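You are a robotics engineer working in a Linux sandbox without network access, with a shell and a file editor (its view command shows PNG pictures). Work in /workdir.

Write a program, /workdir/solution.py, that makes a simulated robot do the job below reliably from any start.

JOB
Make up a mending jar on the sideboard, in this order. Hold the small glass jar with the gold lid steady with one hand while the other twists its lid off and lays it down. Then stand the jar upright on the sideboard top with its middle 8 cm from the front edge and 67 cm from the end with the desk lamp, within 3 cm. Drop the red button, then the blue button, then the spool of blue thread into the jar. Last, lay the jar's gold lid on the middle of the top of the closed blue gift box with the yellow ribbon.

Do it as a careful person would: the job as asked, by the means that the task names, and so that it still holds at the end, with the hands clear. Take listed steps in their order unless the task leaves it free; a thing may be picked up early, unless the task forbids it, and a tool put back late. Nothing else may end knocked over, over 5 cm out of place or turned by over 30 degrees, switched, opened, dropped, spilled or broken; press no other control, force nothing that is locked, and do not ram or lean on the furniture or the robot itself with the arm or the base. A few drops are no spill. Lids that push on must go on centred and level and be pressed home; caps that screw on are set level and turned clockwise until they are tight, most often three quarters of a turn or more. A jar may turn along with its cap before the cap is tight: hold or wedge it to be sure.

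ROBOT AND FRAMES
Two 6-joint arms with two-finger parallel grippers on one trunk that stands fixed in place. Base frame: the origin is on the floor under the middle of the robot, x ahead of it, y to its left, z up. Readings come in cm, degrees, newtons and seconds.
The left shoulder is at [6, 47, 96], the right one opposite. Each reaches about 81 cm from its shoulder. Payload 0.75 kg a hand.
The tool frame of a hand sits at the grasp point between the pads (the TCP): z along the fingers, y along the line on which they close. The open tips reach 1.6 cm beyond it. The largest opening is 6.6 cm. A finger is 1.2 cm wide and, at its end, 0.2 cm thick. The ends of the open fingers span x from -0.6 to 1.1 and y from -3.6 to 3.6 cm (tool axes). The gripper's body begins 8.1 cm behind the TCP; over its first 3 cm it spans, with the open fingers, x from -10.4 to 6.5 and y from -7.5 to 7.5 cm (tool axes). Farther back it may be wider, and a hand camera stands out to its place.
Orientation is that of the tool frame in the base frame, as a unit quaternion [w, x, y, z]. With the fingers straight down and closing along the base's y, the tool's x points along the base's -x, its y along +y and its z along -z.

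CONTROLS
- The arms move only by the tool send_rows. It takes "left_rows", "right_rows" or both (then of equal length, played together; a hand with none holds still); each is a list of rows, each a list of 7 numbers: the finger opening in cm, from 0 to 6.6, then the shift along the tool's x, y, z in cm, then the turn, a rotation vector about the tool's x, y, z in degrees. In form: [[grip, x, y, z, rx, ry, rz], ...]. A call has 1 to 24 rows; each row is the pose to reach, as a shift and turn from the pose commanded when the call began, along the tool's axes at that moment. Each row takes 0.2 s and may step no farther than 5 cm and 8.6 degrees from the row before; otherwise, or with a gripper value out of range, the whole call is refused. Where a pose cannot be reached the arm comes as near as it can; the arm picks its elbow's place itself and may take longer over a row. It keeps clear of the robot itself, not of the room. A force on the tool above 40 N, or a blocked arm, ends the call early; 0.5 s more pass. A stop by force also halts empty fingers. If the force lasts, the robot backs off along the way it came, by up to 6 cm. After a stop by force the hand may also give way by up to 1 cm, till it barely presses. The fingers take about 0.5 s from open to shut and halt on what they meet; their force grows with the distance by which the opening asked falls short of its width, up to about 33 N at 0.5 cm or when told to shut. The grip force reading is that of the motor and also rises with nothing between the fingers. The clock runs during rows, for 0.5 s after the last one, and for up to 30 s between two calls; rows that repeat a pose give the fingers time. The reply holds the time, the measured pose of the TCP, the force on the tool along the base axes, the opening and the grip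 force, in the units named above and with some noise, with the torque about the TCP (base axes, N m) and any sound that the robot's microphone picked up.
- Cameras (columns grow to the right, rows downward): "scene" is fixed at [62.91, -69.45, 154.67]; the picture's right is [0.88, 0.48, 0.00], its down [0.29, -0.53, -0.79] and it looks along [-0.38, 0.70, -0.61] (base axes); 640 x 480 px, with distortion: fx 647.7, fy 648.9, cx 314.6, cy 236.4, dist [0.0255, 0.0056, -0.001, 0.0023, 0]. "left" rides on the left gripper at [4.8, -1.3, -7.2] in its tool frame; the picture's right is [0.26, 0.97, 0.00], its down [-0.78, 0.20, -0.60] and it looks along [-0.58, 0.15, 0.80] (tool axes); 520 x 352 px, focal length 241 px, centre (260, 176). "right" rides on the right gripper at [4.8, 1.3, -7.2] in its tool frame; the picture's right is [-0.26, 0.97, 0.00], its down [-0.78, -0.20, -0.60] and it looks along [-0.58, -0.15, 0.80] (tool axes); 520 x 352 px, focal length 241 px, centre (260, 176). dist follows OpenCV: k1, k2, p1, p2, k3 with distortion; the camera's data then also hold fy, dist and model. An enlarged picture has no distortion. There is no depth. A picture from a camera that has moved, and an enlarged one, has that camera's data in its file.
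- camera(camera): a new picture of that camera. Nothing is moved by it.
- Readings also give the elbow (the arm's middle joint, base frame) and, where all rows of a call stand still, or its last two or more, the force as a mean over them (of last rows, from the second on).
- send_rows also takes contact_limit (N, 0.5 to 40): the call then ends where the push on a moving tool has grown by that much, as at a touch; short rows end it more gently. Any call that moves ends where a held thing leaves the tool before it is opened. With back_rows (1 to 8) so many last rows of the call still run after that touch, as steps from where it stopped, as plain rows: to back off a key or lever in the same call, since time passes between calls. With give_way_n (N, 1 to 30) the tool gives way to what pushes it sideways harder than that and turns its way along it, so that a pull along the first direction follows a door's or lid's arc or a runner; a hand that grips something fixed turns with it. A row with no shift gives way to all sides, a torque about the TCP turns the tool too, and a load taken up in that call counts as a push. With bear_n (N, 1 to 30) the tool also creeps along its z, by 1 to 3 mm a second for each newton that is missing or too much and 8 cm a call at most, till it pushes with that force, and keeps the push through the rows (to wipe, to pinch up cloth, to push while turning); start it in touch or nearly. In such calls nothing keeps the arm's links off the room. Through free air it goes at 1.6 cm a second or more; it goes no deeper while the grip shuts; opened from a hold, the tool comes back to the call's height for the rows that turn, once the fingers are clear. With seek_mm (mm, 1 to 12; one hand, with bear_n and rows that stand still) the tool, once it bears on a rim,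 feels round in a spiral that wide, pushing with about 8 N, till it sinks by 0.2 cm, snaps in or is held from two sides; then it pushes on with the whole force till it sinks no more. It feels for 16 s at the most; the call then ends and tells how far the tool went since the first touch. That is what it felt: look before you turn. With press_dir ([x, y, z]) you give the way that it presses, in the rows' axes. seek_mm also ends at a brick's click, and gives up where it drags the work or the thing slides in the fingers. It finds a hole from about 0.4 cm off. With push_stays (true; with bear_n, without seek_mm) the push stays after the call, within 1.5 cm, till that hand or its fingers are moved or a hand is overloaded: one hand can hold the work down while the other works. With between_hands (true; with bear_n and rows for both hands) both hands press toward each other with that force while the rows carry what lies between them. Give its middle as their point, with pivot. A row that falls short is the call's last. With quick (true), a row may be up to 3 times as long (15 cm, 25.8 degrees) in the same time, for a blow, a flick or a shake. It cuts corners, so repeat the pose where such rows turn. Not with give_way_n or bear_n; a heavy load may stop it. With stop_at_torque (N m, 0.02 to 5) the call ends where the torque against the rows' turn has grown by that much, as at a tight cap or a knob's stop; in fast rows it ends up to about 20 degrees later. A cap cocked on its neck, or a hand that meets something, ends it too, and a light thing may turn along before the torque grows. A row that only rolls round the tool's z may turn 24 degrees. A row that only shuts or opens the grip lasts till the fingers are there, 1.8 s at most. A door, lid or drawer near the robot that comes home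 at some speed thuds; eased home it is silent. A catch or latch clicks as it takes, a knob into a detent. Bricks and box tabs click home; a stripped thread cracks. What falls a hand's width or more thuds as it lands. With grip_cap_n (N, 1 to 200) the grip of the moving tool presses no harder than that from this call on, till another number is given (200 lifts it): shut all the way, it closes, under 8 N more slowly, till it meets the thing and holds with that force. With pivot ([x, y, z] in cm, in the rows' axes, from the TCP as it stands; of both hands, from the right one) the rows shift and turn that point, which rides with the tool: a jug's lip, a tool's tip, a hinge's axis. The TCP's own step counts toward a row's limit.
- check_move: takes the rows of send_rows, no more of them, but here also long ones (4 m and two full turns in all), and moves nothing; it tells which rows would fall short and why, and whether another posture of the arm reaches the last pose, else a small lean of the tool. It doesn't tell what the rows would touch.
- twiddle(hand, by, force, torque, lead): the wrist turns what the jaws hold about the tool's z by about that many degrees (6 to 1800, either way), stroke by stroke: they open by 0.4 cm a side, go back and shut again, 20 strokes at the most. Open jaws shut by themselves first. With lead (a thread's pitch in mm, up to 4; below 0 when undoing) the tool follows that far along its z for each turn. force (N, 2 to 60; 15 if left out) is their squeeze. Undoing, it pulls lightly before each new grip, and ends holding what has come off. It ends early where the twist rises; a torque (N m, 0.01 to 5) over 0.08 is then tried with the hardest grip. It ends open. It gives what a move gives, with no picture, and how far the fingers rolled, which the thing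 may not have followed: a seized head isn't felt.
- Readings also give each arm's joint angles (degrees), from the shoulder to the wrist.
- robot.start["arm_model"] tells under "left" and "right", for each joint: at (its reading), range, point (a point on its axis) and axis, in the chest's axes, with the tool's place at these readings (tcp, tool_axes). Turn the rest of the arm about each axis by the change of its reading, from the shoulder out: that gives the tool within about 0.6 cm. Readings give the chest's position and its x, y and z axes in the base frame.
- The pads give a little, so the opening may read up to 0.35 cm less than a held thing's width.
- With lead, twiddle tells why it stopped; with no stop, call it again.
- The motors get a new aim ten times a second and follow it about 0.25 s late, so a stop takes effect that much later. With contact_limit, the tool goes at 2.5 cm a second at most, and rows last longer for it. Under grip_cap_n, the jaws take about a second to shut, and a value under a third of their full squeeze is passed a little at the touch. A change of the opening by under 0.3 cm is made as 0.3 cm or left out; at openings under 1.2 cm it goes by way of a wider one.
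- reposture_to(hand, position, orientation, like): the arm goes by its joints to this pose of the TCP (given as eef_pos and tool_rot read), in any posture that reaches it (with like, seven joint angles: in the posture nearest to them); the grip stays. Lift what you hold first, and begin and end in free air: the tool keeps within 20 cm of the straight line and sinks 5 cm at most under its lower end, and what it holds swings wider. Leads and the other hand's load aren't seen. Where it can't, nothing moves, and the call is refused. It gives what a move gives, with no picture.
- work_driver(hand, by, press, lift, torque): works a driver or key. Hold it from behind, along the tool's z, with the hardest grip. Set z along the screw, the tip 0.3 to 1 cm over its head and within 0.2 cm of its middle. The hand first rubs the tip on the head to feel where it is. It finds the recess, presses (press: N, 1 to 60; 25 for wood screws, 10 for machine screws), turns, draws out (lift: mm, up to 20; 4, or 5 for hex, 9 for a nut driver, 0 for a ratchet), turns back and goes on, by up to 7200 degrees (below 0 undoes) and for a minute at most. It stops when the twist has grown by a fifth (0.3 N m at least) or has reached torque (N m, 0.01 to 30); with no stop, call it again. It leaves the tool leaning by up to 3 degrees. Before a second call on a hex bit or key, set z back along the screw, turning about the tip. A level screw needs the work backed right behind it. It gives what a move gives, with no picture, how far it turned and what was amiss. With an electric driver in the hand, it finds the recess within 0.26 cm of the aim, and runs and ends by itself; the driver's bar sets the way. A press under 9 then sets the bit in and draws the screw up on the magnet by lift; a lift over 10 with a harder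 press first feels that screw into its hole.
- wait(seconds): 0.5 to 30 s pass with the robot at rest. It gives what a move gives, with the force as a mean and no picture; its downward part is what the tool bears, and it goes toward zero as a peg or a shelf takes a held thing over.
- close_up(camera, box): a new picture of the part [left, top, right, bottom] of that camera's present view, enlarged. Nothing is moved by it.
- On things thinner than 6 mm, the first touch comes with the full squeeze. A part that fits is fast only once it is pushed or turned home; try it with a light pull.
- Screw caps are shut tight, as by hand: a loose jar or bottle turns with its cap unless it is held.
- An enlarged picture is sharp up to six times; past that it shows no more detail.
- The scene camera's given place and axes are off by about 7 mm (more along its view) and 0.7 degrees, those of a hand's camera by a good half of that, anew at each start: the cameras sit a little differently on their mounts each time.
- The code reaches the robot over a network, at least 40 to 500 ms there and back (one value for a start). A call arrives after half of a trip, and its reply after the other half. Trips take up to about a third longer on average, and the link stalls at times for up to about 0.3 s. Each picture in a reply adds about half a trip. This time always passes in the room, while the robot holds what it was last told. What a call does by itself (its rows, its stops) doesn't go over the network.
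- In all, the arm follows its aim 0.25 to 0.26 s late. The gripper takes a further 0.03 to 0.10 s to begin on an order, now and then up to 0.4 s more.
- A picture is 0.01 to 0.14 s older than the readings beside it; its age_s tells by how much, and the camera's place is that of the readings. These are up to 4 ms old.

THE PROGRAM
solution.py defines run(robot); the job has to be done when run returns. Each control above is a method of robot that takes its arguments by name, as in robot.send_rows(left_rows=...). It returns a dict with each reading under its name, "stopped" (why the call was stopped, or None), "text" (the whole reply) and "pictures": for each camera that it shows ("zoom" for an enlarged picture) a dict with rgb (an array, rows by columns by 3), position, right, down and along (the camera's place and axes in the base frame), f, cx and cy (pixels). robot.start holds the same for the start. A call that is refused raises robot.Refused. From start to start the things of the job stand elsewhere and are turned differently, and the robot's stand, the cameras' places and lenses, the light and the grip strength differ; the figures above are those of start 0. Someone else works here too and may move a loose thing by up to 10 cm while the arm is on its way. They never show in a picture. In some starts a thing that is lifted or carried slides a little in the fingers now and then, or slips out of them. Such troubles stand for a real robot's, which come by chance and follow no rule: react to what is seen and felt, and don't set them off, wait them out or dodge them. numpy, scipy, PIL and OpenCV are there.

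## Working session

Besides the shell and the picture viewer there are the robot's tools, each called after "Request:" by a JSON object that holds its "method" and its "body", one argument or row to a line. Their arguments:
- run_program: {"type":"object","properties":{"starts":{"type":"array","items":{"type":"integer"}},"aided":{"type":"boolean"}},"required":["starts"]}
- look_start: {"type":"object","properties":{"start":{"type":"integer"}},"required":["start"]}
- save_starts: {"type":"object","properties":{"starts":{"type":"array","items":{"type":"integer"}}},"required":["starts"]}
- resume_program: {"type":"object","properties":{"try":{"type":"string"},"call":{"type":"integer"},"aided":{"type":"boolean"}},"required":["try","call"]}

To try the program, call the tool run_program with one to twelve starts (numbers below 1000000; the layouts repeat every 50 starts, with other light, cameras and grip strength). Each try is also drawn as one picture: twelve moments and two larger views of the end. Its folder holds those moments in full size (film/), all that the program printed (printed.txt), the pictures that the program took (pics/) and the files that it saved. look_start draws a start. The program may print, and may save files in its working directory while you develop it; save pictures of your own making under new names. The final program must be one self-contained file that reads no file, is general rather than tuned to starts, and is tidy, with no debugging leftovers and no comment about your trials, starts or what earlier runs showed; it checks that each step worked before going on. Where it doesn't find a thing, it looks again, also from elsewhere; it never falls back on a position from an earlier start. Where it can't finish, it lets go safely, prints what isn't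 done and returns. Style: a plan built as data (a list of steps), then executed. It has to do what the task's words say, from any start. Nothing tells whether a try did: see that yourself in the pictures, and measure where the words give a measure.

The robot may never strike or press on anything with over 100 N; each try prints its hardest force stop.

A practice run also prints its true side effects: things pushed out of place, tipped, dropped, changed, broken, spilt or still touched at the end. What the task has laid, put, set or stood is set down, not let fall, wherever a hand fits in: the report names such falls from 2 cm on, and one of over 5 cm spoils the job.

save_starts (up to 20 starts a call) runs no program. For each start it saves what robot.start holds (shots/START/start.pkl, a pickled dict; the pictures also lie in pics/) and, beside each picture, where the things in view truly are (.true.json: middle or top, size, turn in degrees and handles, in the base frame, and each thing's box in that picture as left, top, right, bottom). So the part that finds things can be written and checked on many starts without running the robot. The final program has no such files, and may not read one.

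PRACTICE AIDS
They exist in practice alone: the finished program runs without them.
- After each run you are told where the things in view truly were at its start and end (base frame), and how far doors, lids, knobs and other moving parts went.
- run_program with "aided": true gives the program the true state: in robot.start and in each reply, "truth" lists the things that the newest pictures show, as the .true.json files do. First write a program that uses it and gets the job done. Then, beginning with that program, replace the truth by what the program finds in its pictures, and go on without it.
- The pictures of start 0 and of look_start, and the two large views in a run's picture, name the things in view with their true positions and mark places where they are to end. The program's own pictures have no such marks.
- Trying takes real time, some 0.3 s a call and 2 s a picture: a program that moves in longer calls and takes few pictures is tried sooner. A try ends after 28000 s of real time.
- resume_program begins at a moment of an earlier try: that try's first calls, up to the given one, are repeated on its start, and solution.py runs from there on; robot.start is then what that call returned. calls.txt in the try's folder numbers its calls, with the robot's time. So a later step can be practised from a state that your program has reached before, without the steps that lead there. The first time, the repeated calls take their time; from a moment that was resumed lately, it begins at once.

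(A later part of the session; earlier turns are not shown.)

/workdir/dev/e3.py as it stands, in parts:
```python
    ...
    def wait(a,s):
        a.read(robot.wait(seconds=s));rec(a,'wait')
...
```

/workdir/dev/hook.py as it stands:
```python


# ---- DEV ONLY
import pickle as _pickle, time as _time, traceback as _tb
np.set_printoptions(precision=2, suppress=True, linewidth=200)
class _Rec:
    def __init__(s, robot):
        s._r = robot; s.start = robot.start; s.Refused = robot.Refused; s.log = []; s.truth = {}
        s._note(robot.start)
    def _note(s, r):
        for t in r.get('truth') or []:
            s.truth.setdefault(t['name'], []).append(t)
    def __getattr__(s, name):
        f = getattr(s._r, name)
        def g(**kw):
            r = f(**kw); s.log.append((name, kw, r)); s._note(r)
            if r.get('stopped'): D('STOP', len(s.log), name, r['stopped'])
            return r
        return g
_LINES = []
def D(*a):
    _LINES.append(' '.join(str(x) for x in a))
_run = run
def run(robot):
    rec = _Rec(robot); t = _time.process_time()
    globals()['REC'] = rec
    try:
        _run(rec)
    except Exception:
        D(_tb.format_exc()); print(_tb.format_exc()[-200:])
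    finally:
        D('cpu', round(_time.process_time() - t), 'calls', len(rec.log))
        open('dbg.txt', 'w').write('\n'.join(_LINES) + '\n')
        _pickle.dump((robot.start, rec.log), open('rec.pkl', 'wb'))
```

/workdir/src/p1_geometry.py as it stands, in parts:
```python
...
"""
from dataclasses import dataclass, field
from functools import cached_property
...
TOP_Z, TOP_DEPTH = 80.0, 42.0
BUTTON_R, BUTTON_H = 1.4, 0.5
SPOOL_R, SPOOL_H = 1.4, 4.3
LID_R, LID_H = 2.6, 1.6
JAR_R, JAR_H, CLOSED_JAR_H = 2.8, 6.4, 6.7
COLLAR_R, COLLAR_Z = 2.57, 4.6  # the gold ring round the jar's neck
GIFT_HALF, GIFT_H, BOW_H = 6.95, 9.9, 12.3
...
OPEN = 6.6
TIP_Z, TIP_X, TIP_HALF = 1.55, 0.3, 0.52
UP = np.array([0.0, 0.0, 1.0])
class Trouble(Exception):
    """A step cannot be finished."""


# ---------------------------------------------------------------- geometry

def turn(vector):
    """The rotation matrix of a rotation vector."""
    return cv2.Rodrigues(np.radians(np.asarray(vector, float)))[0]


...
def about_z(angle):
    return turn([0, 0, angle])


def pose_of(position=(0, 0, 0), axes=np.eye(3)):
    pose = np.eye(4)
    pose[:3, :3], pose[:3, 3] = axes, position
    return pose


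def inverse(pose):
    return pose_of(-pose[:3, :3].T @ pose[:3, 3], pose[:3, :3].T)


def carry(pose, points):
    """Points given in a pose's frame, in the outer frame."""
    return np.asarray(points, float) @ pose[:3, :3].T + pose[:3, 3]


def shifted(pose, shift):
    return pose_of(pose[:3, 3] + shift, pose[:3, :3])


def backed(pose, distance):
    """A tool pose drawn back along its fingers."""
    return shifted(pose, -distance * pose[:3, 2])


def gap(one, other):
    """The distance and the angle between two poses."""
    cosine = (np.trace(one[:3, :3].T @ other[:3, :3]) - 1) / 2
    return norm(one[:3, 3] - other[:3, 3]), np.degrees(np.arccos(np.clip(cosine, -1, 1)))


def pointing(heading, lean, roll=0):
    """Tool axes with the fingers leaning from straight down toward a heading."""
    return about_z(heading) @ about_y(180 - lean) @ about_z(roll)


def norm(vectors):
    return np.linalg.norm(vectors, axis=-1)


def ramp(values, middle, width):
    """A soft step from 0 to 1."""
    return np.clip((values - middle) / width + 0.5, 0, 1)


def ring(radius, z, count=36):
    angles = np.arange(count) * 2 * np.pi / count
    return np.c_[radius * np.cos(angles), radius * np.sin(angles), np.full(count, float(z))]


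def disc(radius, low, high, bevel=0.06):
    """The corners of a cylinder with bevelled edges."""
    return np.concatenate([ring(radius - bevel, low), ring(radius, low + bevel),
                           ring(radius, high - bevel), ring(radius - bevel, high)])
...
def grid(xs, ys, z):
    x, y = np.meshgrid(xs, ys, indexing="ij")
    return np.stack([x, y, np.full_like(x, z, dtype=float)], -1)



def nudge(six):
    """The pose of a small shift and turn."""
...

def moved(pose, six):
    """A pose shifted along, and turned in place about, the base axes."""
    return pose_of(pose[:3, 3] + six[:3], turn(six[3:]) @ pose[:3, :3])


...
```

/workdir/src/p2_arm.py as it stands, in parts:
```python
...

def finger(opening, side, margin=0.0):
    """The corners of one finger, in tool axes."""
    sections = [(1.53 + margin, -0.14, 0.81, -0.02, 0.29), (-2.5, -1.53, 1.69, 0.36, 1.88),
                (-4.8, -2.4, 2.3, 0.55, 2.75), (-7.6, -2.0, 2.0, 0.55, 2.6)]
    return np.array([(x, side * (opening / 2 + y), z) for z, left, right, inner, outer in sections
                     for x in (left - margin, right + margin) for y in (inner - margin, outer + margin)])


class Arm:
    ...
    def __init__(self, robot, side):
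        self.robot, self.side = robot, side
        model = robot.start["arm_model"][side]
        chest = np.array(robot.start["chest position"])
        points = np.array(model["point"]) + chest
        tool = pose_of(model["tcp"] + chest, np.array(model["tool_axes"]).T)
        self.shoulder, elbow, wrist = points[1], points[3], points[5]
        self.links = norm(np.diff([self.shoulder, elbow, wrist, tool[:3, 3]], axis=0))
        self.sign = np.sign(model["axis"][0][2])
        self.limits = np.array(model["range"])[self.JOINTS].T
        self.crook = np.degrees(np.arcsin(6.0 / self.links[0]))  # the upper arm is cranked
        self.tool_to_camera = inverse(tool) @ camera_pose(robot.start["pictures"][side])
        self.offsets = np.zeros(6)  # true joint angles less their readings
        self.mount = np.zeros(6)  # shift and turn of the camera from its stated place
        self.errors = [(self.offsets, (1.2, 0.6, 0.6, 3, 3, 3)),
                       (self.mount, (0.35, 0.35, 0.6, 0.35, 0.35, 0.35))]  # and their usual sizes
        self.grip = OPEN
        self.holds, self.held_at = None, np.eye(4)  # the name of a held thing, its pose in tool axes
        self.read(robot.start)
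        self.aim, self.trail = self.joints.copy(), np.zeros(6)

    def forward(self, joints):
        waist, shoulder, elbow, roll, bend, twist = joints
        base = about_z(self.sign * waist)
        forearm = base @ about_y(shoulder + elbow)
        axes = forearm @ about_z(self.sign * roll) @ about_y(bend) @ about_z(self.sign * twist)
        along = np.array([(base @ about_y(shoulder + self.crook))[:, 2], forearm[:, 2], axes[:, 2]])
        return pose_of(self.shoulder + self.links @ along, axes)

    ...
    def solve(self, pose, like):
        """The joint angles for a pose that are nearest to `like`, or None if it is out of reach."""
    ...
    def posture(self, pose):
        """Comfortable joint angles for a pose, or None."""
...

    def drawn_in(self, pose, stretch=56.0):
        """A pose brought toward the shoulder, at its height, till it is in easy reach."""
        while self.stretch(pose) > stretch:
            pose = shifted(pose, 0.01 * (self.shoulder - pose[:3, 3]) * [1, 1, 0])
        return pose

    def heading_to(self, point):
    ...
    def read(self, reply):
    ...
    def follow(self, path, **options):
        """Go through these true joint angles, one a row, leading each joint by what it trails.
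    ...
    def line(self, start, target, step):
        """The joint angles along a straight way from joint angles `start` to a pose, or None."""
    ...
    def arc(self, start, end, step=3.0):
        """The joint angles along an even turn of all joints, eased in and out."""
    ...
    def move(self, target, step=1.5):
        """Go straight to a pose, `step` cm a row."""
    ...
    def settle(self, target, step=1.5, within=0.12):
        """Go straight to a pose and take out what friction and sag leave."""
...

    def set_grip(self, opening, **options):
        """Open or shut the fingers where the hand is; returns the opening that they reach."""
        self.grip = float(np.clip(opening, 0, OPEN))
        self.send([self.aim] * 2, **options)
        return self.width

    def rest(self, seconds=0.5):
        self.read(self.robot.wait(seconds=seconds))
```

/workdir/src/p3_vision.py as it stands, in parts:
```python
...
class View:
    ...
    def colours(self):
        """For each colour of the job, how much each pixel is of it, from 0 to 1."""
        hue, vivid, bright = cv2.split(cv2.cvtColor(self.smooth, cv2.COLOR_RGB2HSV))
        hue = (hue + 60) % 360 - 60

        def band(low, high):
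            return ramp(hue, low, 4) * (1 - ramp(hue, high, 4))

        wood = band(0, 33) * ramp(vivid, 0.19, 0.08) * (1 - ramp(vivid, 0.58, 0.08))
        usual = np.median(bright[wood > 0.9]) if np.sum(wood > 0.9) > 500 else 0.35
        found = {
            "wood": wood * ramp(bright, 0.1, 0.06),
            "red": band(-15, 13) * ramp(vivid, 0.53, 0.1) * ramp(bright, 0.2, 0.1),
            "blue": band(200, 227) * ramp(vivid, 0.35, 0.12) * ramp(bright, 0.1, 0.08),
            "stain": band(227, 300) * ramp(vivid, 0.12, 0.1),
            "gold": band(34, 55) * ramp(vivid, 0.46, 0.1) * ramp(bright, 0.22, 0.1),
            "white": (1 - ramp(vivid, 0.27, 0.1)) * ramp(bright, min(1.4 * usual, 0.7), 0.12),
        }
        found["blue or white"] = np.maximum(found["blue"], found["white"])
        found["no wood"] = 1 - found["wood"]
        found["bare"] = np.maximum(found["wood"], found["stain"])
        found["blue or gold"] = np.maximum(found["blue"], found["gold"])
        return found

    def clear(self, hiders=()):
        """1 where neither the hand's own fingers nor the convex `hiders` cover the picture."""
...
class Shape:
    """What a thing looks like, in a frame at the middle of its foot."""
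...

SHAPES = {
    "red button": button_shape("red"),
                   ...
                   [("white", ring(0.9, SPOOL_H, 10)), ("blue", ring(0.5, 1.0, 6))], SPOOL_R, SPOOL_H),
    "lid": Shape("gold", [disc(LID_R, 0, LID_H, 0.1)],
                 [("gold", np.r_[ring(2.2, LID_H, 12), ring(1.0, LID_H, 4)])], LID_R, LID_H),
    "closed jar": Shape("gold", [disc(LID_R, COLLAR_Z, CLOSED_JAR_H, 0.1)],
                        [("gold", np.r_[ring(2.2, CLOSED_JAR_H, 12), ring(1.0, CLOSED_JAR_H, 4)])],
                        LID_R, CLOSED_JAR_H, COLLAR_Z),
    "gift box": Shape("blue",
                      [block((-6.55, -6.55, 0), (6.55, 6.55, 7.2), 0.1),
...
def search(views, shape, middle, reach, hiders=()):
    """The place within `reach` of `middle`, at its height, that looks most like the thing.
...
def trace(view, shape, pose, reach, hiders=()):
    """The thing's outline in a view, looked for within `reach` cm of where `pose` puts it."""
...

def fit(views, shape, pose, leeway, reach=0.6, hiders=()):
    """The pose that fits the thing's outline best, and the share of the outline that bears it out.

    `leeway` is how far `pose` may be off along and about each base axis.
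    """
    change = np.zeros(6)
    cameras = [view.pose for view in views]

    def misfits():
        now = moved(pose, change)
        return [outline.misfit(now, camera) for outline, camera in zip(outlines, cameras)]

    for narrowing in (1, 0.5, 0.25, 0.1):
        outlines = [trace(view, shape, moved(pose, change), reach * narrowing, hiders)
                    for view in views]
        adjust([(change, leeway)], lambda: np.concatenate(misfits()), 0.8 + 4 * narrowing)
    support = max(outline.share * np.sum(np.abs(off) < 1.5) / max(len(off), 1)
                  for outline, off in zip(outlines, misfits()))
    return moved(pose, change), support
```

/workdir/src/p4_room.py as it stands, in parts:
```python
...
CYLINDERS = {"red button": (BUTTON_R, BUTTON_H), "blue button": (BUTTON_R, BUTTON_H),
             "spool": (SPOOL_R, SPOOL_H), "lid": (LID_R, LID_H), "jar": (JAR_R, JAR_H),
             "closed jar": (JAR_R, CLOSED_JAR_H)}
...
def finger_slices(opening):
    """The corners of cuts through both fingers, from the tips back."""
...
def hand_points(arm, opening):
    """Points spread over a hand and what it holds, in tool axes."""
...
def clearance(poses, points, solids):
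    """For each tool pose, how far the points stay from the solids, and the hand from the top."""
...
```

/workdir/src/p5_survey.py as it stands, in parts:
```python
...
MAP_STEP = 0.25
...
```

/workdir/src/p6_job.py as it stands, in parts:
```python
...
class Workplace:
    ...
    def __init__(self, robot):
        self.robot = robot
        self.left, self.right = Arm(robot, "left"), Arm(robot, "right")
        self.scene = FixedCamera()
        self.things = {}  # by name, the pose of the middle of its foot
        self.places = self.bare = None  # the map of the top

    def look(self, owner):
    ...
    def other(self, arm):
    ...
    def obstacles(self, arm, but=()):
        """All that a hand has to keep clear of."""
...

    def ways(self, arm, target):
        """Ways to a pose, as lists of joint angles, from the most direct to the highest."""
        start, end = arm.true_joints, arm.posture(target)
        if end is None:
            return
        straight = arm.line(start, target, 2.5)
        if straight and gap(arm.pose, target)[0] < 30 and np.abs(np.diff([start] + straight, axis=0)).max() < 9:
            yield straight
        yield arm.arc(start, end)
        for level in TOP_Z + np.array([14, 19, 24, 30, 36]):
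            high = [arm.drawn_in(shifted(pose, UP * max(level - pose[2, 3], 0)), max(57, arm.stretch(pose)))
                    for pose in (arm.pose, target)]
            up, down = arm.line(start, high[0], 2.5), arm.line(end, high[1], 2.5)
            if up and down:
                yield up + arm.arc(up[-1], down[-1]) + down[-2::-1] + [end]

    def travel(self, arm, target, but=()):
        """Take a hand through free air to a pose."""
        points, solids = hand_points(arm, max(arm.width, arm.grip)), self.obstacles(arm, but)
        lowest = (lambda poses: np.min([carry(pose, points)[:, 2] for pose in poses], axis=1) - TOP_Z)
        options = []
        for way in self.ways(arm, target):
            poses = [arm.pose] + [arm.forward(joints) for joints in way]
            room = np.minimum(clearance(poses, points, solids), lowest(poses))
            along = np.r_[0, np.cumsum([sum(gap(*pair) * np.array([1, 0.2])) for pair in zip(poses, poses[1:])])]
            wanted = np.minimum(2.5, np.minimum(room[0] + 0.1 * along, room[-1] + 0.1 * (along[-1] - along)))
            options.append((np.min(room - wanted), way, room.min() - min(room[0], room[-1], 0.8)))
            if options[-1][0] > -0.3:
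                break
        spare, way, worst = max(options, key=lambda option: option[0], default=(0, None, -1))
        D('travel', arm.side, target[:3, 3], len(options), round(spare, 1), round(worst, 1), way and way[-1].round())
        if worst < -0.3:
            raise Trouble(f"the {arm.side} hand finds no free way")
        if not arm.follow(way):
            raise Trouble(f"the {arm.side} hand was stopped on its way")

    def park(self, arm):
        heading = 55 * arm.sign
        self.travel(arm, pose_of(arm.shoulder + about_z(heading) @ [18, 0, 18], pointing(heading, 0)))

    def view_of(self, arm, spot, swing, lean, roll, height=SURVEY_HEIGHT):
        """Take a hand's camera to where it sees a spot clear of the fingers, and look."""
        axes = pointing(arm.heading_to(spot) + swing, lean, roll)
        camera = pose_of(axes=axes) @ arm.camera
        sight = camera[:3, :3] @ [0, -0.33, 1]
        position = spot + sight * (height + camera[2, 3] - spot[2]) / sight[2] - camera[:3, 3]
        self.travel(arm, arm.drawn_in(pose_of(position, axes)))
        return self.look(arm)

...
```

View /workdir/dev/m1.png

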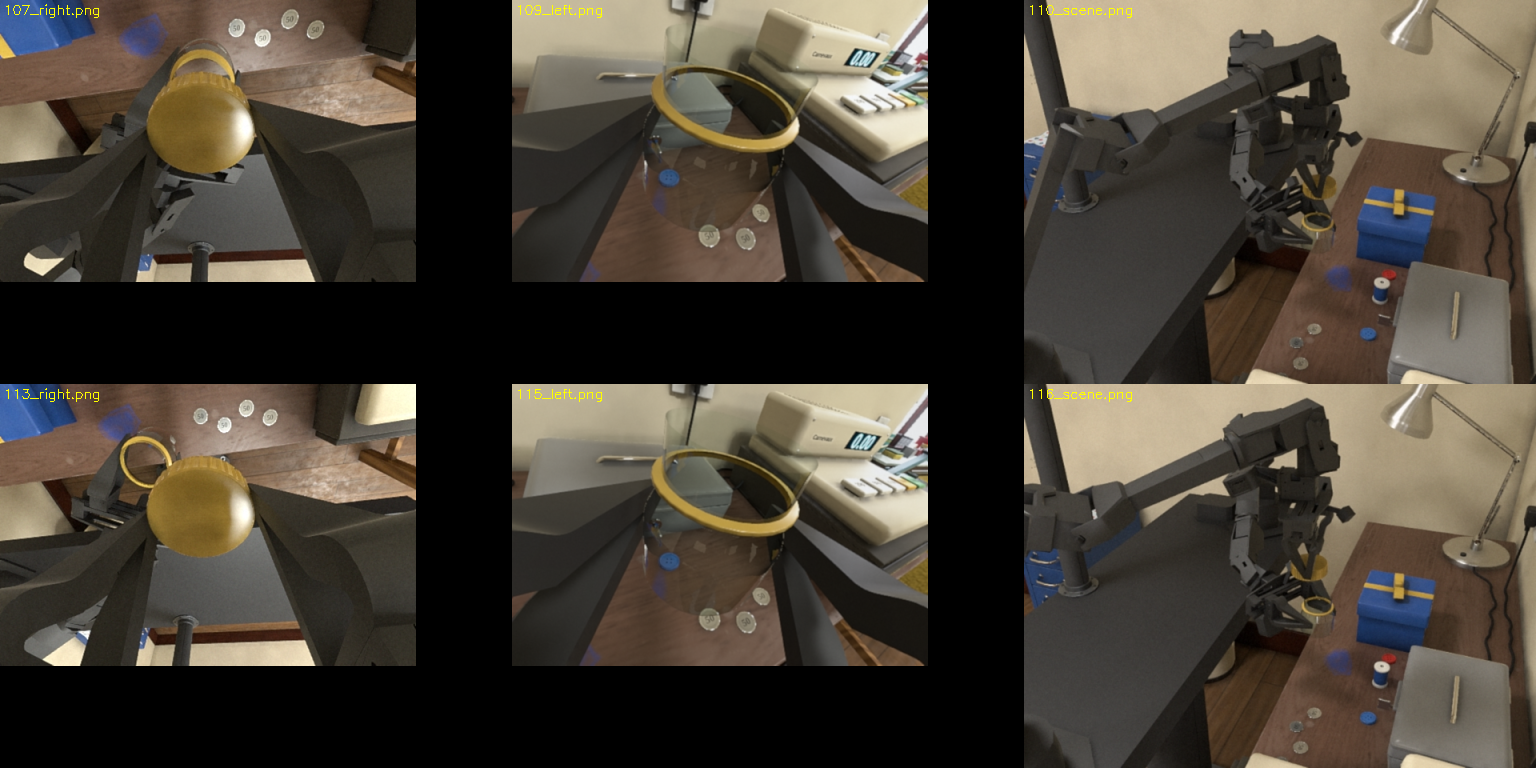

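```bash
cd /workdir
python3 - <<'E'
import re
def sub(f,a,b,n=1):
    s=open(f).read(); assert a in s,(f,a); open(f,'w').write(s.replace(a,b,n))
g='src/p1_geometry.py'
sub(g,'''    """A step cannot be finished."""
''','''    """A step has not worked."""
''')
sub(g,'''    return np.stack([x, y, np.full_like(x, z, dtype=float)], -1)



def''','''    return np.stack([x, y, np.full_like(x, z, dtype=float)], -1)


def''')
sub(g,'''def moved(pose, six):
    """A pose shifted along, and turned in place about, the base axes."""
    return pose_of(pose[:3, 3] + six[:3], turn(six[3:]) @ pose[:3, :3])
''','''def moved(pose, six, frame=None):
    """A pose shifted and turned in place along the base axes, or else within a frame."""
    if frame is not None:
        return frame @ nudge(six) @ inverse(frame) @ pose
    return pose_of(pose[:3, 3] + six[:3], turn(six[3:]) @ pose[:3, :3])


def spun(pose, angle):
    """A pose turned about its own z."""
    return pose @ pose_of(axes=about_z(angle))
''')
a='src/p2_arm.py'
sub(a,'''def finger(''','''
def finger(''')
sub(a,'''        self.holds, self.held_at = None, np.eye(4)  # the name of a held thing, its pose in tool axes
''','''        self.holds, self.held_at = None, np.eye(4)  # the name of a held thing, its pose in tool axes
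        self.held_width = 0.0
''')
sub(a,'''    def drawn_in(self''','''    def strain(self, pose):
        """How awkward a pose is for the arm: 0 at ease, infinite out of reach."""
        stretch = self.stretch(pose)
        joints = self.posture(pose) if stretch < 58 else None
        if joints is None:
            return np.inf
        roll, bend, twist = np.abs(joints[3:])
        return 0.1 * max(stretch - 54, 0) + 0.002 * (roll + twist) + 0.01 * max(25 - bend, 0)

    def drawn_in(self''')
sub(a,'''            self.aim, self.trail = self.joints.copy(), np.zeros(6)
        return not reply["stopped"]
''','''            self.aim, self.trail = self.joints.copy(), np.zeros(6)
        self.check_load("left the tool" in (reply["stopped"] or ""))
        return not reply["stopped"]

    def check_load(self, gone=False):
        if self.holds and (gone or self.width < self.held_width - 1):
            name, self.holds = self.holds, None
            raise Slip(name, (self.pose @ self.held_at)[:3, 3])
''')
sub(a,'''    def set_grip(self''','''    def touch_down(self, target):
        """Lower the hand onto a pose, and on till it feels what lies under it."""
        self.settle(shifted(target, 0.5 * UP), 0.7)
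        for depth in (0.3, 0.7, 1.1):
            self.move(shifted(target, -depth * UP), 0.3)
            D('   touch', depth, self.pose[:3, 3] - target[:3, 3])
            if self.pose[2, 3] > target[2, 3] - depth + 0.25:
                return

    def roll(self, angle, rise=0.0):
        """Turn the hand about its fingers, drawing it back by `rise` meanwhile."""
        start, path = self.pose, [self.true_joints]
        for share in np.linspace(0, 1, int(abs(angle) / 7) + 2)[1:]:
            path.append(self.solve(spun(backed(start, share * rise), share * angle), path[-1]))
        return self.follow(path[1:])

    def set_grip(self''')
sub(a,'''        self.read(self.robot.wait(seconds=seconds))
''','''        self.read(self.robot.wait(seconds=seconds))
        self.check_load()
''')
sub(g,'''

# ---------------------------------------------------------------- geometry''','''

class Slip(Trouble):
    """A held thing has left the fingers at a place."""

    def __init__(self, name, place):
        super().__init__(f"the {name} slipped out of the fingers")
        self.name, self.place = name, place


# ---------------------------------------------------------------- geometry''')
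v='src/p3_vision.py'
sub(v,'''        found["blue or gold"] = np.maximum(found["blue"], found["gold"])
''','''        found["blue or gold"] = np.maximum(found["blue"], found["gold"])
        found["gold or glare"] = np.maximum(found["gold"], ramp(bright, 0.85, 0.1))
        found["no gold"] = 1 - found["gold"]
''')
sub(v,'''    "lid": Shape("gold", [disc(LID_R, 0, LID_H, 0.1)],
                 [("gold", np.r_[ring(2.2, LID_H, 12), ring(1.0, LID_H, 4)])], LID_R, LID_H),
    "closed jar": Shape("gold", [disc(LID_R, COLLAR_Z, CLOSED_JAR_H, 0.1)],
                        [("gold", np.r_[ring(2.2, CLOSED_JAR_H, 12), ring(1.0, CLOSED_JAR_H, 4)])],
                        LID_R, CLOSED_JAR_H, COLLAR_Z),
''','''    "lid": lid_shape(0, LID_H),
    "closed jar": lid_shape(COLLAR_Z, CLOSED_JAR_H),
    "jar": Shape("gold", [disc(COLLAR_R, COLLAR_Z, COLLAR_Z + 0.3, 0.1)],
                 [("gold", ring(2.37, COLLAR_Z + 0.2, 24)), ("no gold", ring(1.0, COLLAR_Z, 6))],
                 COLLAR_R, COLLAR_Z + 0.3, COLLAR_Z),
''')
sub(v,'''SHAPES = {''','''def lid_shape(low, high):
    marks = [("gold", ring(2.3, high - 0.2, 16)), ("gold or glare", ring(1.0, high - 0.5, 6))]
    return Shape("gold", [disc(LID_R, low, high, 0.1)], marks, LID_R, high, low)


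SHAPES = {''')
sub(v,'''def fit(views, shape, pose, leeway, reach=0.6, hiders=()):''','''def fit(views, shape, pose, leeway, reach=0.6, hiders=(), frame=None):''')
sub(v,'''    `leeway` is how far `pose` may be off along and about each base axis.''','''    `leeway` is how far `pose` may be off along and about each axis of the base, or of `frame`.''')
sub(v,"        now = moved(pose, change)\n","        now = moved(pose, change, frame)\n")
sub(v,"trace(view, shape, moved(pose, change), reach * narrowing, hiders)","trace(view, shape, moved(pose, change, frame), reach * narrowing, hiders)")
sub(v,"    return moved(pose, change), support","    return moved(pose, change, frame), support")
j='src/p6_job.py'
s=open(j).read()
a0=s.index("    def ways(");a1=s.index("    def view_of(")
s=s[:a0]+'''    def ways(self, arm, target):
        """Ways to a pose, as lists of joint angles, from the most direct to the highest."""
        start, end = arm.true_joints, arm.posture(target)
        if end is None:
            return

        def across(first, last):
            pose = arm.forward(last)
            straight = arm.line(first, pose, 2.0)
            if straight and np.abs(np.diff([first] + straight + [last], axis=0)).max() < 9:
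                if gap(arm.forward(first), pose)[0] < 40:
                    yield straight
            yield arm.arc(first, last)

        yield from across(start, end)
        for level in max(arm.pose[2, 3], target[2, 3]) + np.array([0, 1.5, 3, 5, 8, 12, 17, 23]):
            high = [arm.drawn_in(shifted(pose, UP * (min(level, 118) - pose[2, 3])), max(57, arm.stretch(pose)))
                    for pose in (arm.pose, target)]
            up, down = arm.line(start, high[0], 2.0), arm.line(end, high[1], 2.0)
            if up and down:
                yield from (up + way + down[-2::-1] + [end] for way in across(up[-1], down[-1]))

    def travel(self, arm, target, but=()):
        """Take a hand through free air to a pose."""
        points, solids = hand_points(arm, max(arm.width * bool(arm.holds), arm.grip)), self.obstacles(arm, but)
        if not arm.holds:
            points = np.r_[points, hand_points(arm, arm.width)[:96]]
        options = []
        for way in self.ways(arm, target):
            poses = [arm.pose] + [arm.forward(joints) for joints in way]
            lowest = np.min([carry(pose, points)[:, 2] for pose in poses], axis=1) - TOP_Z
            room = np.minimum(clearance(poses, points, solids), lowest)
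            along = np.r_[0, np.cumsum([np.dot(gap(*pair), (1, 0.2)) for pair in zip(poses, poses[1:])])]
            wanted = np.minimum(room[0] + 0.1 * along, room[-1] + 0.1 * (along[-1] - along))
            spare = np.min(room - np.minimum(wanted, 1.8 if arm.holds else 2.5))
            options.append((spare, way, room.min() - min(room[0], room[-1], 0.8)))
            if spare > -0.3:
                break
        spare, way, worst = max(options, key=lambda option: option[0], default=(0, None, -1))
        D('travel', arm.side, target[:3, 3], len(options), round(spare, 1), round(worst, 1), way and way[-1].round())
        if worst < -0.3:
            raise Trouble(f"the {arm.side} hand finds no free way")
        if not arm.follow(way):
            raise Trouble(f"the {arm.side} hand was stopped on its way")

    def park(self, arm):
        heading = 55 * arm.sign
        home = pose_of(arm.shoulder + about_z(heading) @ [18, 0, 18], pointing(heading, 0))
        if gap(arm.pose, home)[0] > 4:
            self.travel(arm, home)

'''+s[a1:]
s=s.replace('''        self.places = self.bare = None  # the map of the top
''','''        self.astray = {}  # by name, where a thing was when it got lost
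        self.places = self.bare = None  # the map of the top
''')
open(j,'w').write(s)
E
cat > src/p7_hands.py <<'E'


# ---------------------------------------------------------------- handling things

@dataclass
class Grip:
    """How a thing is taken: between which heights over its foot, and how the hand may stand."""
    low: float
    high: float
    width: float
    openings: tuple
    leans: tuple = tuple(range(-56, 57, 8))

    def pose(self, heading, lean):
        """The tool's pose in the thing's frame, with the pads' middle on the thing's axis."""
        axes = pointing(heading, lean)
        pad = PAD @ axes.T
        lowest = pad[:, 2].min()
        x, y, _ = pad[pad[:, 2] < lowest + self.high - self.low].mean(0)
        return pose_of((-x, -y, self.low - lowest), axes)


PAD = np.array([(TIP_X + side * (TIP_HALF + 0.28 * depth), 0, TIP_Z - depth)
                for depth in np.linspace(0, 2.2, 23) for side in np.linspace(-1, 1, 9)])
BUTTON_GRIP = Grip(0.0, BUTTON_H, 2 * BUTTON_R, (4.4, 3.6))
GRIPS = {"red button": BUTTON_GRIP, "blue button": BUTTON_GRIP,
         "spool": Grip(2.9, SPOOL_H, 2 * SPOOL_R, (4.4, 3.6)),
         "lid": Grip(0.3, LID_H, 2 * LID_R, (OPEN, 6.0)),
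         "jar": Grip(2.8, 4.2, 2 * JAR_R, (OPEN,)),
         "closed jar": Grip(2.8, 4.2, 2 * JAR_R, (OPEN,))}
STEADYING_GRIP = Grip(1.6, 4.2, 2 * JAR_R, (OPEN,), leans=(-85,))
HEADINGS = range(0, 360, 15)
ENOUGH_ROOM, LEAST_ROOM = 1.6, 0.15
FAR_LOOK, NEAR_LOOK = 7.0, 2.5


@dataclass
class Stance:
    """A pose of a hand at a thing, and the direction in which the hand comes and goes."""
    arm: Arm
    pose: np.ndarray
    opening: float
    room: float
    cost: float
    way_out: np.ndarray = None

    @property
    def merit(self):
        return min(self.room, ENOUGH_ROOM) - self.cost

    def out(self, distance):
        return shifted(self.pose, distance * self.way_out)


class Hands(Workplace):
    """Picking things up and putting them down."""

    def holder(self, name):
        return next((arm for arm in (self.left, self.right) if arm.holds == name), None)

    def where(self, name):
        """The pose of a thing, held or not; one that got lost is looked for first."""
        arm = self.holder(name)
        if arm:
            return arm.pose @ arm.held_at
        if name in self.astray:
            self.hunt(name)
        return self.things[name]

    def lose(self, name, place):
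        self.things.pop(name, None)
        self.astray[name] = place

    def hunt(self, name):
        raise Trouble(f"the {name} is nowhere to be seen")

    def observe(self, view, name):
        """A thing's pose as a hand's picture shows it, at its known place or nearby."""
        shape, known, hiders = SHAPES[name], self.where(name), self.hiders(name)
        leeway = (0.6, 0.6, 0.5 if known[2, 3] > TOP_Z + 1 else 0.15, 0, 0, 1.5 * (name == "gift box"))
        if view.owner.holds:
            hiders = hiders + [carry(self.where(view.owner.holds), outer_corners(view.owner.holds))]
        pose, support = fit([view], shape, known, leeway, 0.7, hiders)
        if support < 0.5 and not self.holder(name):
            place, score = search([view], shape, known[:3, 3], 13, hiders)
            if score > 0.5:
                found = fit([view], shape, pose_of(place, known[:3, :3]), leeway, 0.7, hiders)
                pose, support = max((pose, support), found, key=lambda each: each[1])
        D('observe', name, pose[:3, 3], pose[:3, 3] - known[:3, 3], round(support, 2), TRUTH(name))
        if support < 0.25:
            if not self.holder(name):
                self.lose(name, known[:3, 3])
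            raise Trouble(f"the {name} is not where it was")
        if not self.holder(name):
            self.things[name] = pose
        return pose

    def check_grasp(self, view):
        """See how the held thing sits in the fingers; it may have slid or tipped."""
        arm = view.owner
        tips = 8.0 * (arm.holds not in ("red button", "blue button"))
        pose, support = fit([view], SHAPES[arm.holds], view.tool @ arm.held_at,
                            (0.5, 0.1, 0.4, 0, tips, 0), 0.7, frame=view.tool)
        D('grasp', arm.holds, (inverse(view.tool) @ pose)[:3, 3] - arm.held_at[:3, 3], gap(pose, view.tool @ arm.held_at)[1].round(1), round(support, 2), pose[:3, 3], TRUTH(arm.holds))
        if support > 0.3:
            arm.held_at = inverse(view.tool) @ pose

    # ---- choosing how the hand stands

    def stances(self, arm, options, opening, name):
        """The reachable ones of (pose, cost) options, with the room round the hand at each."""
        options = [(pose, cost + arm.strain(pose)) for pose, cost in options]
        tips = finger_slices(opening)[:, 0].reshape(-1, 3)
        options = [(pose, cost) for pose, cost in options
                   if cost < np.inf and carry(pose, tips)[:, 2].min() > TOP_Z - 0.6]
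        if not options:
            return []
        rooms = clearance([pose for pose, _ in options], hand_points(arm, opening), self.obstacles(arm, [name]))
        return [Stance(arm, pose, opening, room, cost)
                for (pose, cost), room in zip(options, rooms) if room > LEAST_ROOM]

    def best(self, stances, name):
        """The best of these stances, given its best way out; None if none has a free one."""
        best = None
        for stance in sorted(stances, key=lambda each: -each.merit)[:80]:
            if best and best.merit >= stance.merit:
                break
            arm, back = stance.arm, -stance.pose[:3, 2]
            points, solids = hand_points(arm, stance.opening), self.obstacles(arm, [name])
            for cost, way in ((0, back), (0.05, UP), (0.1, back + UP), (0.15, back * [2.5, 2.5, 1])):
                option = replace(stance, way_out=way / norm(way), cost=stance.cost + cost)
                poses = [option.out(distance) for distance in (0.7, 1.5, 2.5, 4, 5.5, FAR_LOOK)]
                option.room = min(stance.room, clearance(poses, points, solids).min())
                if (option.room > LEAST_ROOM and (best is None or option.merit > best.merit)
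                        and arm.strain(option.out(FAR_LOOK)) < np.inf):
                    best = option
        return best

    def plan_grasp(self, name, goals, arms, grip, start=None):
        """The best stance from which to take a thing and bring it to one of the (pose, cost) goals."""
        start = self.where(name) if start is None else start
        stances = []
        for arm in arms:
            for lean in grip.leans:
                ends = self.stances(arm, [(goal @ grip.pose(heading, lean), cost) for goal, cost in goals
                                          for heading in HEADINGS[::2]], grip.openings[-1], name)
                if not ends:
                    continue
                onward = ENOUGH_ROOM - max(end.merit for end in ends) + 0.004 * abs(lean)
                for narrower, opening in enumerate(grip.openings):
                    stances += self.stances(arm, [(start @ grip.pose(heading, lean), onward + 0.2 * narrower)
                                                  for heading in HEADINGS], opening, name)
        return self.best(stances, name)

    def plan_release(self, arm, goals, opening):
        """The best stance that has the held thing at one of the (pose, cost) goals."""
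        tool = inverse(arm.held_at)
        name, arm.holds = arm.holds, None
        stances = self.stances(arm, [(spun(goal, heading) @ tool, cost) for goal, cost in goals
                                     for heading in HEADINGS], opening, name)
        stance, arm.holds = self.best(stances, name), name
        D('release', name, stance and (stance.pose[:3, 3], round(stance.room, 1), round(stance.cost, 2), stance.way_out))
        if stance is None:
            raise Trouble(f"the {arm.side} hand cannot bring the {name} where it has to go")
        return stance

    def free_spots(self, name, keep_off):
        """Bare places on the top with room for a thing, away from a point, with their costs."""
        corner, radius = self.things["corner"], CYLINDERS[name][0]
        room = cv2.distanceTransform((self.bare > 0.5).astype(np.uint8), cv2.DIST_L2, 5) * MAP_STEP
        places, room = carry(corner, self.places[::8, ::8]).reshape(-1, 3), room[::8, ::8].ravel()
        for solid in self.obstacles(self.right, [name]):
            room = np.minimum(room, solid.distance(places + 0.2 * UP))
        room = np.minimum(room, norm((places - keep_off)[:, :2]) - JAR_R - 2) - radius
        return [(pose_of(place), 0.3 * max(3 - spare, 0)) for place, spare in zip(places, room) if spare > 0.8]

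    # ---- moving

    def pick(self, name, goals, arms=None, grip=None):
        """Take a thing, from where it stands or from the other hand, so that it can go to a goal."""
        grip, giver = grip or GRIPS[name], self.holder(name)
        arms = arms or [arm for arm in (self.left, self.right) if not arm.holds]
        planned = self.where(name)
        stance = self.plan_grasp(name, goals, arms, grip)
        D('pick', name, stance and (stance.arm.side, stance.pose[:3, 3], np.degrees(np.arccos(-stance.pose[2, 2])).round(), stance.opening, round(stance.room, 1), round(stance.cost, 2), stance.way_out))
        if stance is None:
            return None
        arm = stance.arm
        if not self.other(arm).holds:
            self.park(self.other(arm))
        arm.grip = stance.opening
        self.travel(arm, stance.out(FAR_LOOK))
        seen = planned
        for distance in (FAR_LOOK, NEAR_LOOK):
            arm.settle(stance.out(distance), within=0.3 if distance == NEAR_LOOK else 0.8)
            before, seen = seen, self.observe(self.look(arm), name)
            if gap(seen, planned)[0] > 1.5:
                arm.move(stance.out(FAR_LOOK))
                raise Trouble(f"the {name} has been moved")
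            stance.pose = shifted(stance.pose, (seen - before)[:3, 3])
        if grip.low == 0:
            arm.touch_down(stance.pose)
        else:
            arm.settle(stance.pose, 0.7)
        held_at = inverse(arm.pose) @ seen
        held_at[1, 3] = 0
        width = arm.set_grip(0)
        D('width', width, arm.pose[:3, 3] - stance.pose[:3, 3])
        if not -0.6 < width - grip.width < 0.3:
            arm.set_grip(stance.opening)
            arm.move(stance.out(FAR_LOOK))
            raise Trouble(f"the fingers have missed the {name}")
        if giver:
            self.let_go(giver, OPEN, -giver.pose[:3, 2])
            self.park(giver)
        self.things.pop(name, None)
        arm.holds, arm.held_at, arm.held_width = name, held_at, width
        if not giver:
            lift = stance.way_out if stance.way_out[2] > 0.5 else UP
            arm.settle(shifted(stance.pose, 2 * lift / lift[2]), 0.7, within=0.5)
        self.check_grasp(self.look(arm))
        return arm

    def let_go(self, arm, opening, way_out):
        arm.holds = None
        arm.set_grip(opening)
        arm.move(shifted(arm.pose, 2.5 * way_out), 0.8)
        arm.move(arm.drawn_in(shifted(arm.pose, (FAR_LOOK - 2.5) * way_out), 58))

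    def hover(self, arm, goals, opening, height):
        """Bring the held thing over the best of the goals; returns the stance and the thing's pose there."""
        stance = self.plan_release(arm, goals, opening)
        goal = stance.pose @ arm.held_at
        self.travel(arm, shifted(stance.pose, height * UP))
        arm.settle(shifted(stance.pose, height * UP), within=0.4)
        return stance, goal

    def set_down(self, arm, goals, on=None):
        """Set the held thing down at the best of the goals, which lie on the top or `on` a thing."""
        name = arm.holds
        opening = min(GRIPS[name].width + 1.2, OPEN)
        stance, goal = self.hover(arm, goals, opening, 2.0)
        view = self.look(arm)
        self.check_grasp(view)
        if on:
            before = self.things[on]
            goal = self.observe(view, on) @ inverse(before) @ goal
            if gap(self.things[on], before)[0] > 1.5:
                raise Trouble(f"the {on} has been moved")
        arm.touch_down(levelled(arm, goal))
        self.things[name] = pose_of(np.r_[self.where(name)[:2, 3], goal[2, 3]])
        self.let_go(arm, opening, stance.way_out)
        return self.observe(self.look(arm), name)


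def levelled(arm, goal):
    """The tool pose that has the held thing upright at a goal, turned as it is now."""
    axes = (arm.pose @ arm.held_at)[:3, :3]
    tilt = np.cross(axes[:, 2], UP)
    return pose_of(goal[:3, 3], turn(np.degrees(tilt)) @ axes) @ inverse(arm.held_at)


def outer_corners(name):
    return np.concatenate(SHAPES[name].parts)
E
cat > src/p8_plan.py <<'E'


# ---------------------------------------------------------------- the job

JAR_FROM_FRONT, JAR_FROM_END, JAR_TOLERANCE = 8.0, 67.0, 3.0
STROKE, THREAD_RISE = 290, 0.5  # one twist of the wrist, and how far the lid rises in it


class Job(Hands):
    """The steps of the job. Each may be begun again after a trouble."""

    @property
    def jar_spot(self):
        return carry(self.things["corner"], (JAR_FROM_FRONT, -JAR_FROM_END, 0))

    def twisting_pose(self, jar):
        """The right hand's pose on the lid of a closed jar, at the start of a stroke."""
        tilt = turn(np.degrees(np.cross(UP, jar[:3, 2])))
        axes = tilt @ pointing(self.right.heading_to(jar[:3, 3]), 0, STROKE / 2)
        return pose_of(carry(jar, UP * (CLOSED_JAR_H - LID_H + 0.25 + TIP_Z)), axes)

    def stations(self):
        """Places low over the top at which the right hand can twist the lid, with their costs."""
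        corner, options = self.things["corner"], []
        for depth in (6, 9, 12):
            for height in (11, 13, 15):
                for along in np.arange(0, 40, 2.0):
                    jar = corner @ pose_of((depth, -JAR_FROM_END - along, height))
                    if self.right.stretch(backed(self.twisting_pose(jar), 5)) < 56.5:
                        options.append((jar, 0.03 * along + 0.05 * height - 0.06 * depth))
                        break
        return options

    def fetch(self, name, goals, arms=None, grip=None):
        """Get a thing into a hand that can take it to a goal, by way of a nearer spot if need be."""
        arm = self.holder(name)
        if arm and (arms is None or arm in arms):
            return arm
        arm = self.pick(name, goals, arms, grip)
        if arm is None:
            self.relay(name, goals, arms)
            arm = self.pick(name, goals, arms, grip)
        if arm is None:
            raise Trouble(f"no hand can get at the {name}")
        return arm

    def relay(self, name, goals, arms):
        """Move a thing to a free spot from which a hand can take it to a goal."""
        arms = arms or [arm for arm in (self.left, self.right) if not arm.holds]
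        start, end = self.where(name)[:3, 3], goals[0][0][:3, 3]
        spots = sorted(self.free_spots(name, self.jar_spot),
                       key=lambda spot: spot[1] + 0.03 * sum(norm(spot[0][:3, 3] - [start, end])))
        tried = []
        for spot, _ in spots:
            if len(tried) < 12 and all(gap(spot, other)[0] > 3.5 for other in tried):
                tried.append(spot)
                onward = self.plan_grasp(name, goals, arms, GRIPS[name], spot)
                arm = onward and onward.merit > 0 and self.pick(name, [(spot, 0)])
                if arm:
                    self.set_down(arm, [(spot, 0)])
                    return

    def hold_jar(self):
        """Take the closed jar from the side and hold it where the other hand gets at its lid."""
        stations = self.stations()
        arm = self.fetch("closed jar", stations, [self.left], STEADYING_GRIP)
        self.hover(arm, stations, OPEN, 0)
        self.check_grasp(self.look(arm))

    def twist_lid_off(self):
        left, right = self.left, self.right
        if left.holds != "closed jar":
            self.hold_jar()
        right.grip = OPEN
        seen = self.where("closed jar")
        self.travel(right, backed(self.twisting_pose(seen), 5))
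        for distance in (5, NEAR_LOOK):
            right.settle(backed(self.twisting_pose(seen), distance), within=0.4)
            seen = self.observe(self.look(right), "closed jar")
        right.settle(self.twisting_pose(seen), 0.7)
        lid_at = inverse(right.pose) @ seen @ pose_of(UP * (CLOSED_JAR_H - LID_H))
        width = right.set_grip(0)
        off = abs(width - 2 * LID_R) < 0.5 and right.roll(-STROKE, THREAD_RISE) and self.lid_comes_away()
        if not off:
            self.let_go(right, OPEN, -right.pose[:3, 2])
            raise Trouble("the lid is still on")
        left.holds = "jar"
        right.holds, right.held_at, right.held_width = "lid", lid_at, width
        right.settle(backed(right.pose, 2), within=0.5)
        self.check_grasp(self.look(right))

    def lid_comes_away(self):
        """Pull lightly at the lid and feel whether the jar stays behind."""
        def apart():
            self.left.rest()
            return (self.right.pose - self.left.pose)[2, 3]

        before, start = apart(), self.right.pose
        self.right.move(backed(start, 1.8), 0.3)
        D('apart', apart() - before)
        if apart() - before > 0.8:
            return True
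        self.right.move(start, 0.5)
        return False

    def lay_lid_down(self):
        if self.right.holds == "lid":
            here = self.where("lid")[:3, 3]
            spots = [(spot, cost + 0.02 * norm(spot[:3, 3] - here)) for spot, cost in self.free_spots("lid", self.jar_spot)]
            self.set_down(self.right, sorted(spots, key=lambda spot: spot[1])[:40])

    def stand_jar(self):
        spot = self.jar_spot
        goals = [(pose_of(spot), 0)] + [(pose_of(spot + shift), 0.35) for shift in ring(1.0, 0, 6)]
        arms = [self.right] if self.left.holds else None
        jar = self.set_down(self.fetch("jar", goals, arms), goals)
        if norm(jar[:2, 3] - spot[:2]) > JAR_TOLERANCE - 1:
            raise Trouble("the jar is not on its spot")

    def drop_in_jar(self, name):
        grip, before = GRIPS[name], self.where("jar")
        goals = [(shifted(before, UP * (JAR_H + 0.4 - grip.low)), 0)]
        arm = self.fetch(name, goals)
        stance, goal = self.hover(arm, goals, grip.openings[-1], grip.low + 1.6)
        view = self.look(arm)
        self.check_grasp(view)
        jar = self.observe(view, "jar")
        if gap(jar, before)[0] > 1.5:
            raise Trouble("the jar has been moved")
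        target = levelled(arm, shifted(goal, (jar - before)[:3, 3]))
        arm.settle(shifted(target, (grip.low + 0.3) * UP), 0.7)
        arm.settle(target, 0.7)
        self.let_go(arm, grip.openings[-1] + 0.4, UP)
        self.look(arm)

    def lay_lid_on_box(self):
        goals = [(shifted(self.where("gift box"), BOW_H * UP), 0)]
        self.set_down(self.fetch("lid", goals), goals, on="gift box")

    def withdraw(self):
        for arm in (self.left, self.right):
            self.park(arm)
        self.look(self.scene)


PLAN = [
    ("survey the sideboard", Job.survey, ()),
    ("hold the jar steady", Job.hold_jar, ()),
    ("twist its lid off", Job.twist_lid_off, ()),
    ("lay the lid down", Job.lay_lid_down, ()),
    ("stand the jar on its spot", Job.stand_jar, ()),
    ("drop the red button into the jar", Job.drop_in_jar, ("red button",)),
    ("drop the blue button into the jar", Job.drop_in_jar, ("blue button",)),
    ("drop the spool into the jar", Job.drop_in_jar, ("spool",)),
    ("lay the lid on the gift box", Job.lay_lid_on_box, ()),
    ("draw the hands clear", Job.withdraw, ()),
]
ATTEMPTS = 4


def run(robot):
    job = Job(robot)
    for done, (what, step, arguments) in enumerate(PLAN):
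        for _ in range(ATTEMPTS):
            try:
                D('==', what, len(robot.log))
                step(job, *arguments)
                break
            except (Trouble, robot.Refused) as trouble:
                print(f"{what}: {trouble}")
                D('TROUBLE', trouble, len(robot.log))
                if isinstance(trouble, Slip):
                    job.lose(trouble.name, trouble.place)
        else:
            print("Not done:", "; ".join(what for what, _, _ in PLAN[done:]))
            return
E
sed -i 's/^from dataclasses import dataclass, field/from dataclasses import dataclass, replace/' src/p1_geometry.py
cat >> dev/hook.py <<'E'
def TRUTH(name):
    key = {'red button': 'coat button', 'blue button': 'coat button', 'spool': 'thread spool', 'lid': 'small honey jar lid', 'jar': 'small honey jar', 'closed jar': 'small honey jar', 'gift box': 'gift box'}[name]
    for _, _, r in REC.log[::-1]:
        if r.get('pictures'):
            return [(t['centre'][:2], t['foot_top_z'][0], t['tilt']) for t in r.get('truth') or [] if t['name'] == key]
E
echo "def TRUTH(n): return ''" >> dev/off.py
dev/build.sh
```

```text
1549 solution.py
```

Request:
{"method": "run_program", "body": {
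  "starts": [4],
  "aided": true
}}

```text
start 4: the program ran to its end; ended at 163 s after 91 calls; force stops 0; side effects: jar small is still touched; picture: runs/014_start4/film.png
truly, at the start (base frame, cm): small honey jar middle [45.0, 13.0, 95.5], turned -90.0 degrees; sideboard top top [49.8, -4.0, 80.0], turned -90.0 degrees; coat button middle [31.3, 3.2, 80.2], turned -173.0 degrees; jar small top [45.0, 13.0, 92.7], turned -90.0 degrees; coat button middle [39.9, -15.9, 80.2], turned 98.0 degrees; thread spool middle [33.3, -11.3, 82.1], turned 11.0 degrees; small honey jar lid middle [45.0, 13.0, 98.2], turned -90.0 degrees; gift box lid middle [45.0, 13.0, 89.7], turned -90.0 degrees; fifty pence till key middle [41.0, -46.4, 93.4], slid to -0.0 (shut 0.0, open 0.4); one pound fifty till key middle [41.0, -52.0, 93.4], slid to -0.0 (shut 0.0, open 0.4); twenty pence till key middle [41.0, -40.8, 93.4], slid to -0.0 (shut 0.0, open 0.4); clear till key middle [41.0, -57.6, 93.4], slid to -0.0 (shut 0.0, open 0.4); cash till key middle [41.0, -63.2, 93.4], slid to -0.0 (shut 0.0, open 0.4); shop till middle [48.0, -52.0, 90.2], turned -90.0 degrees; till drawer middle [42.6, -52.0, 83.2], slid to 0.0 (shut 0.0, open 15.0); gift box middle [45.0, 13.0, 84.8], turned -90.0 degrees
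truly, at the end (base frame, cm): small honey jar middle [40.7, -10.5, 92.9], turned -30.0 degrees; sideboard top top [49.8, -4.0, 80.0], turned -90.0 degrees; coat button middle [31.3, 3.2, 80.2], turned -173.0 degrees; jar small top [40.5, -10.4, 90.1], turned -30.0 degrees; coat button middle [39.9, -15.9, 80.2], turned 98.0 degrees; thread spool middle [33.3, -11.3, 82.1], turned 11.0 degrees; small honey jar lid middle [43.0, -24.1, 80.8], turned 104.0 degrees; gift box lid middle [45.0, 13.0, 89.7], turned -90.0 degrees; coin middle [36.0, -24.0, 80.1], turned -90.0 degrees; cash box key middle [48.9, -13.1, 83.6], turned to 0.0 degrees (shut 0.0, open 90.0); coin middle [34.0, -20.0, 80.1], turned -90.0 degrees; coin middle [34.0, -28.0, 80.1], turned -90.0 degrees; coin middle [36.0, -16.0, 80.1], turned -90.0 degrees; cash box lid middle [57.8, -13.0, 87.6], turned to -0.0 degrees (shut 0.0, open 105.0); twenty pence till key middle [41.0, -40.8, 93.4], slid to -0.0 (shut 0.0, open 0.4); cash box middle [58.0, -13.0, 82.6], turned -90.0 degrees
truly, parts that move: fifty pence till key slides from 0 (shut) to 4 (open) mm: -0 at the start, -0 to -0 on the way, -0 at the end; one pound fifty till key slides from 0 (shut) to 4 (open) mm: -0 at the start, -0 to -0 on the way, -0 at the end; twenty pence till key slides from 0 (shut) to 4 (open) mm: -0 at the start, -0 to -0 on the way, -0 at the end; clear till key slides from 0 (shut) to 4 (open) mm: -0 at the start, -0 to -0 on the way, -0 at the end; cash till key slides from 0 (shut) to 4 (open) mm: -0 at the start, -0 to -0 on the way, -0 at the end; till drawer slides from 0 (shut) to 150 (open) mm: 0 at the start, 0 to 0 on the way, 0 at the end; cash box key turns from 0 (shut) to 90 (open) degrees: 0 at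 the start, 0 to 0 on the way, 0 at the end; cash box lid turns from 0 (shut) to 105 (open) degrees: -0 at the start, -0 to -0 on the way, -0 at the end
stand the jar on its spot: no hand can get at the jar
stand the jar on its spot: no hand can get at the jar
stand the jar on its spot: no hand can get at the jar
stand the jar on its spot: no hand can get at the jar
Not done: stand the jar on its spot; drop the red button into the jar; drop the blue button into the jar; drop the spool into the jar; lay the lid on the gift box; draw the hands clear
```

```bash
cd /workdir; grep -v '   settle' runs/014_start4/dbg.txt | sed -n '/== hold/,$p' | cut -c1-220
```

```text
== hold the jar steady 37
pick closed jar ('left', array([44.55, 13.1 , 94.54]), np.float64(85.0), 6.6, np.float64(1.9), np.float64(1.13), array([0., 0., 1.]))
travel left [ 44.55  13.1  101.54] 1 0.0 1.3 [19. 31. 91. 88. 84. 59.]
observe closed jar [44.5  12.59 92.43] [ 0.07 -0.05  0.26] 0.5 [([45.0, 13.0], 92.3, 0)]
observe closed jar [44.54 12.67 92.87] [0.05 0.09 0.45] 0.4 [([45.0, 13.0], 92.3, 0)]
width 5.38 [-0.05  0.01 -0.02]
grasp closed jar [-0.08  0.11  0.19] 0.4 0.38 [44.54 12.66 94.96] [([45.1, 13.1], 94.4, 0)]
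release closed jar (array([ 39.52, -10.89,  93.47]), np.float64(2.4), np.float64(0.51), array([-0.7 ,  0.71,  0.08]))
travel left [ 39.52 -10.89  93.47] 7 0.8 1.8 [ 66.  43.  87.  33. -40. 155.]
grasp closed jar [-0.11  0.01 -0.31] 3.1 0.37 [ 39.81 -10.98  90.78] [([40.6, -10.7], 90.6, 1)]
== twist its lid off 58
travel right [ 40.17 -11.56 102.66] 1 1.2 2.9 [ 45.  28.  56.   3.  96. 143.]
observe closed jar [ 39.48 -10.77  89.91] [-0.25  0.36 -0.86] 0.75 [([40.6, -10.6], 90.2, 0)]
observe closed jar [ 39.48 -10.68  89.97] [-0.26  0.44 -0.81] 0.92 [([40.6, -10.6], 90.1, 0)]
apart 2.030574525894238
grasp lid [ 0.06 -0.01 -0.07] 4.5 0.7 [ 39.75 -10.92  99.47] [([40.7, -10.7], 99.6, 3)]
== lay the lid down 79
release lid (array([ 41.97, -24.34,  81.78]), np.float64(2.0), np.float64(0.49), array([0.07, 0.05, 1.  ]))
travel right [ 41.97 -24.34  83.78] 3 0.1 1.1 [32. 27. 96. -0. 62. -5.]
grasp lid [ 0.03 -0.   -0.03] 1.7 0.75 [ 41.8  -24.55  82.24] [([42.9, -24.2], 82.4, 3)]
   touch 0.3 [ 0.01  0.01 -0.27]
   touch 0.7 [ 0.03  0.02 -0.3 ]
observe lid [ 41.9  -24.39  79.72] [ 0.07  0.04 -0.28] 0.98 [([43.0, -24.1], 80.0, 0)]
== stand the jar on its spot 91
pick jar None
pick jar None
TROUBLE no hand can get at the jar 91
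== stand the jar on its spot 91
pick jar None
pick jar None
TROUBLE no hand can get at the jar 91
== stand the jar on its spot 91
pick jar None
pick jar None
TROUBLE no hand can get at the jar 91
== stand the jar on its spot 91
pick jar None
pick jar None
TROUBLE no hand can get at the jar 91
cpu 56 calls 91
```

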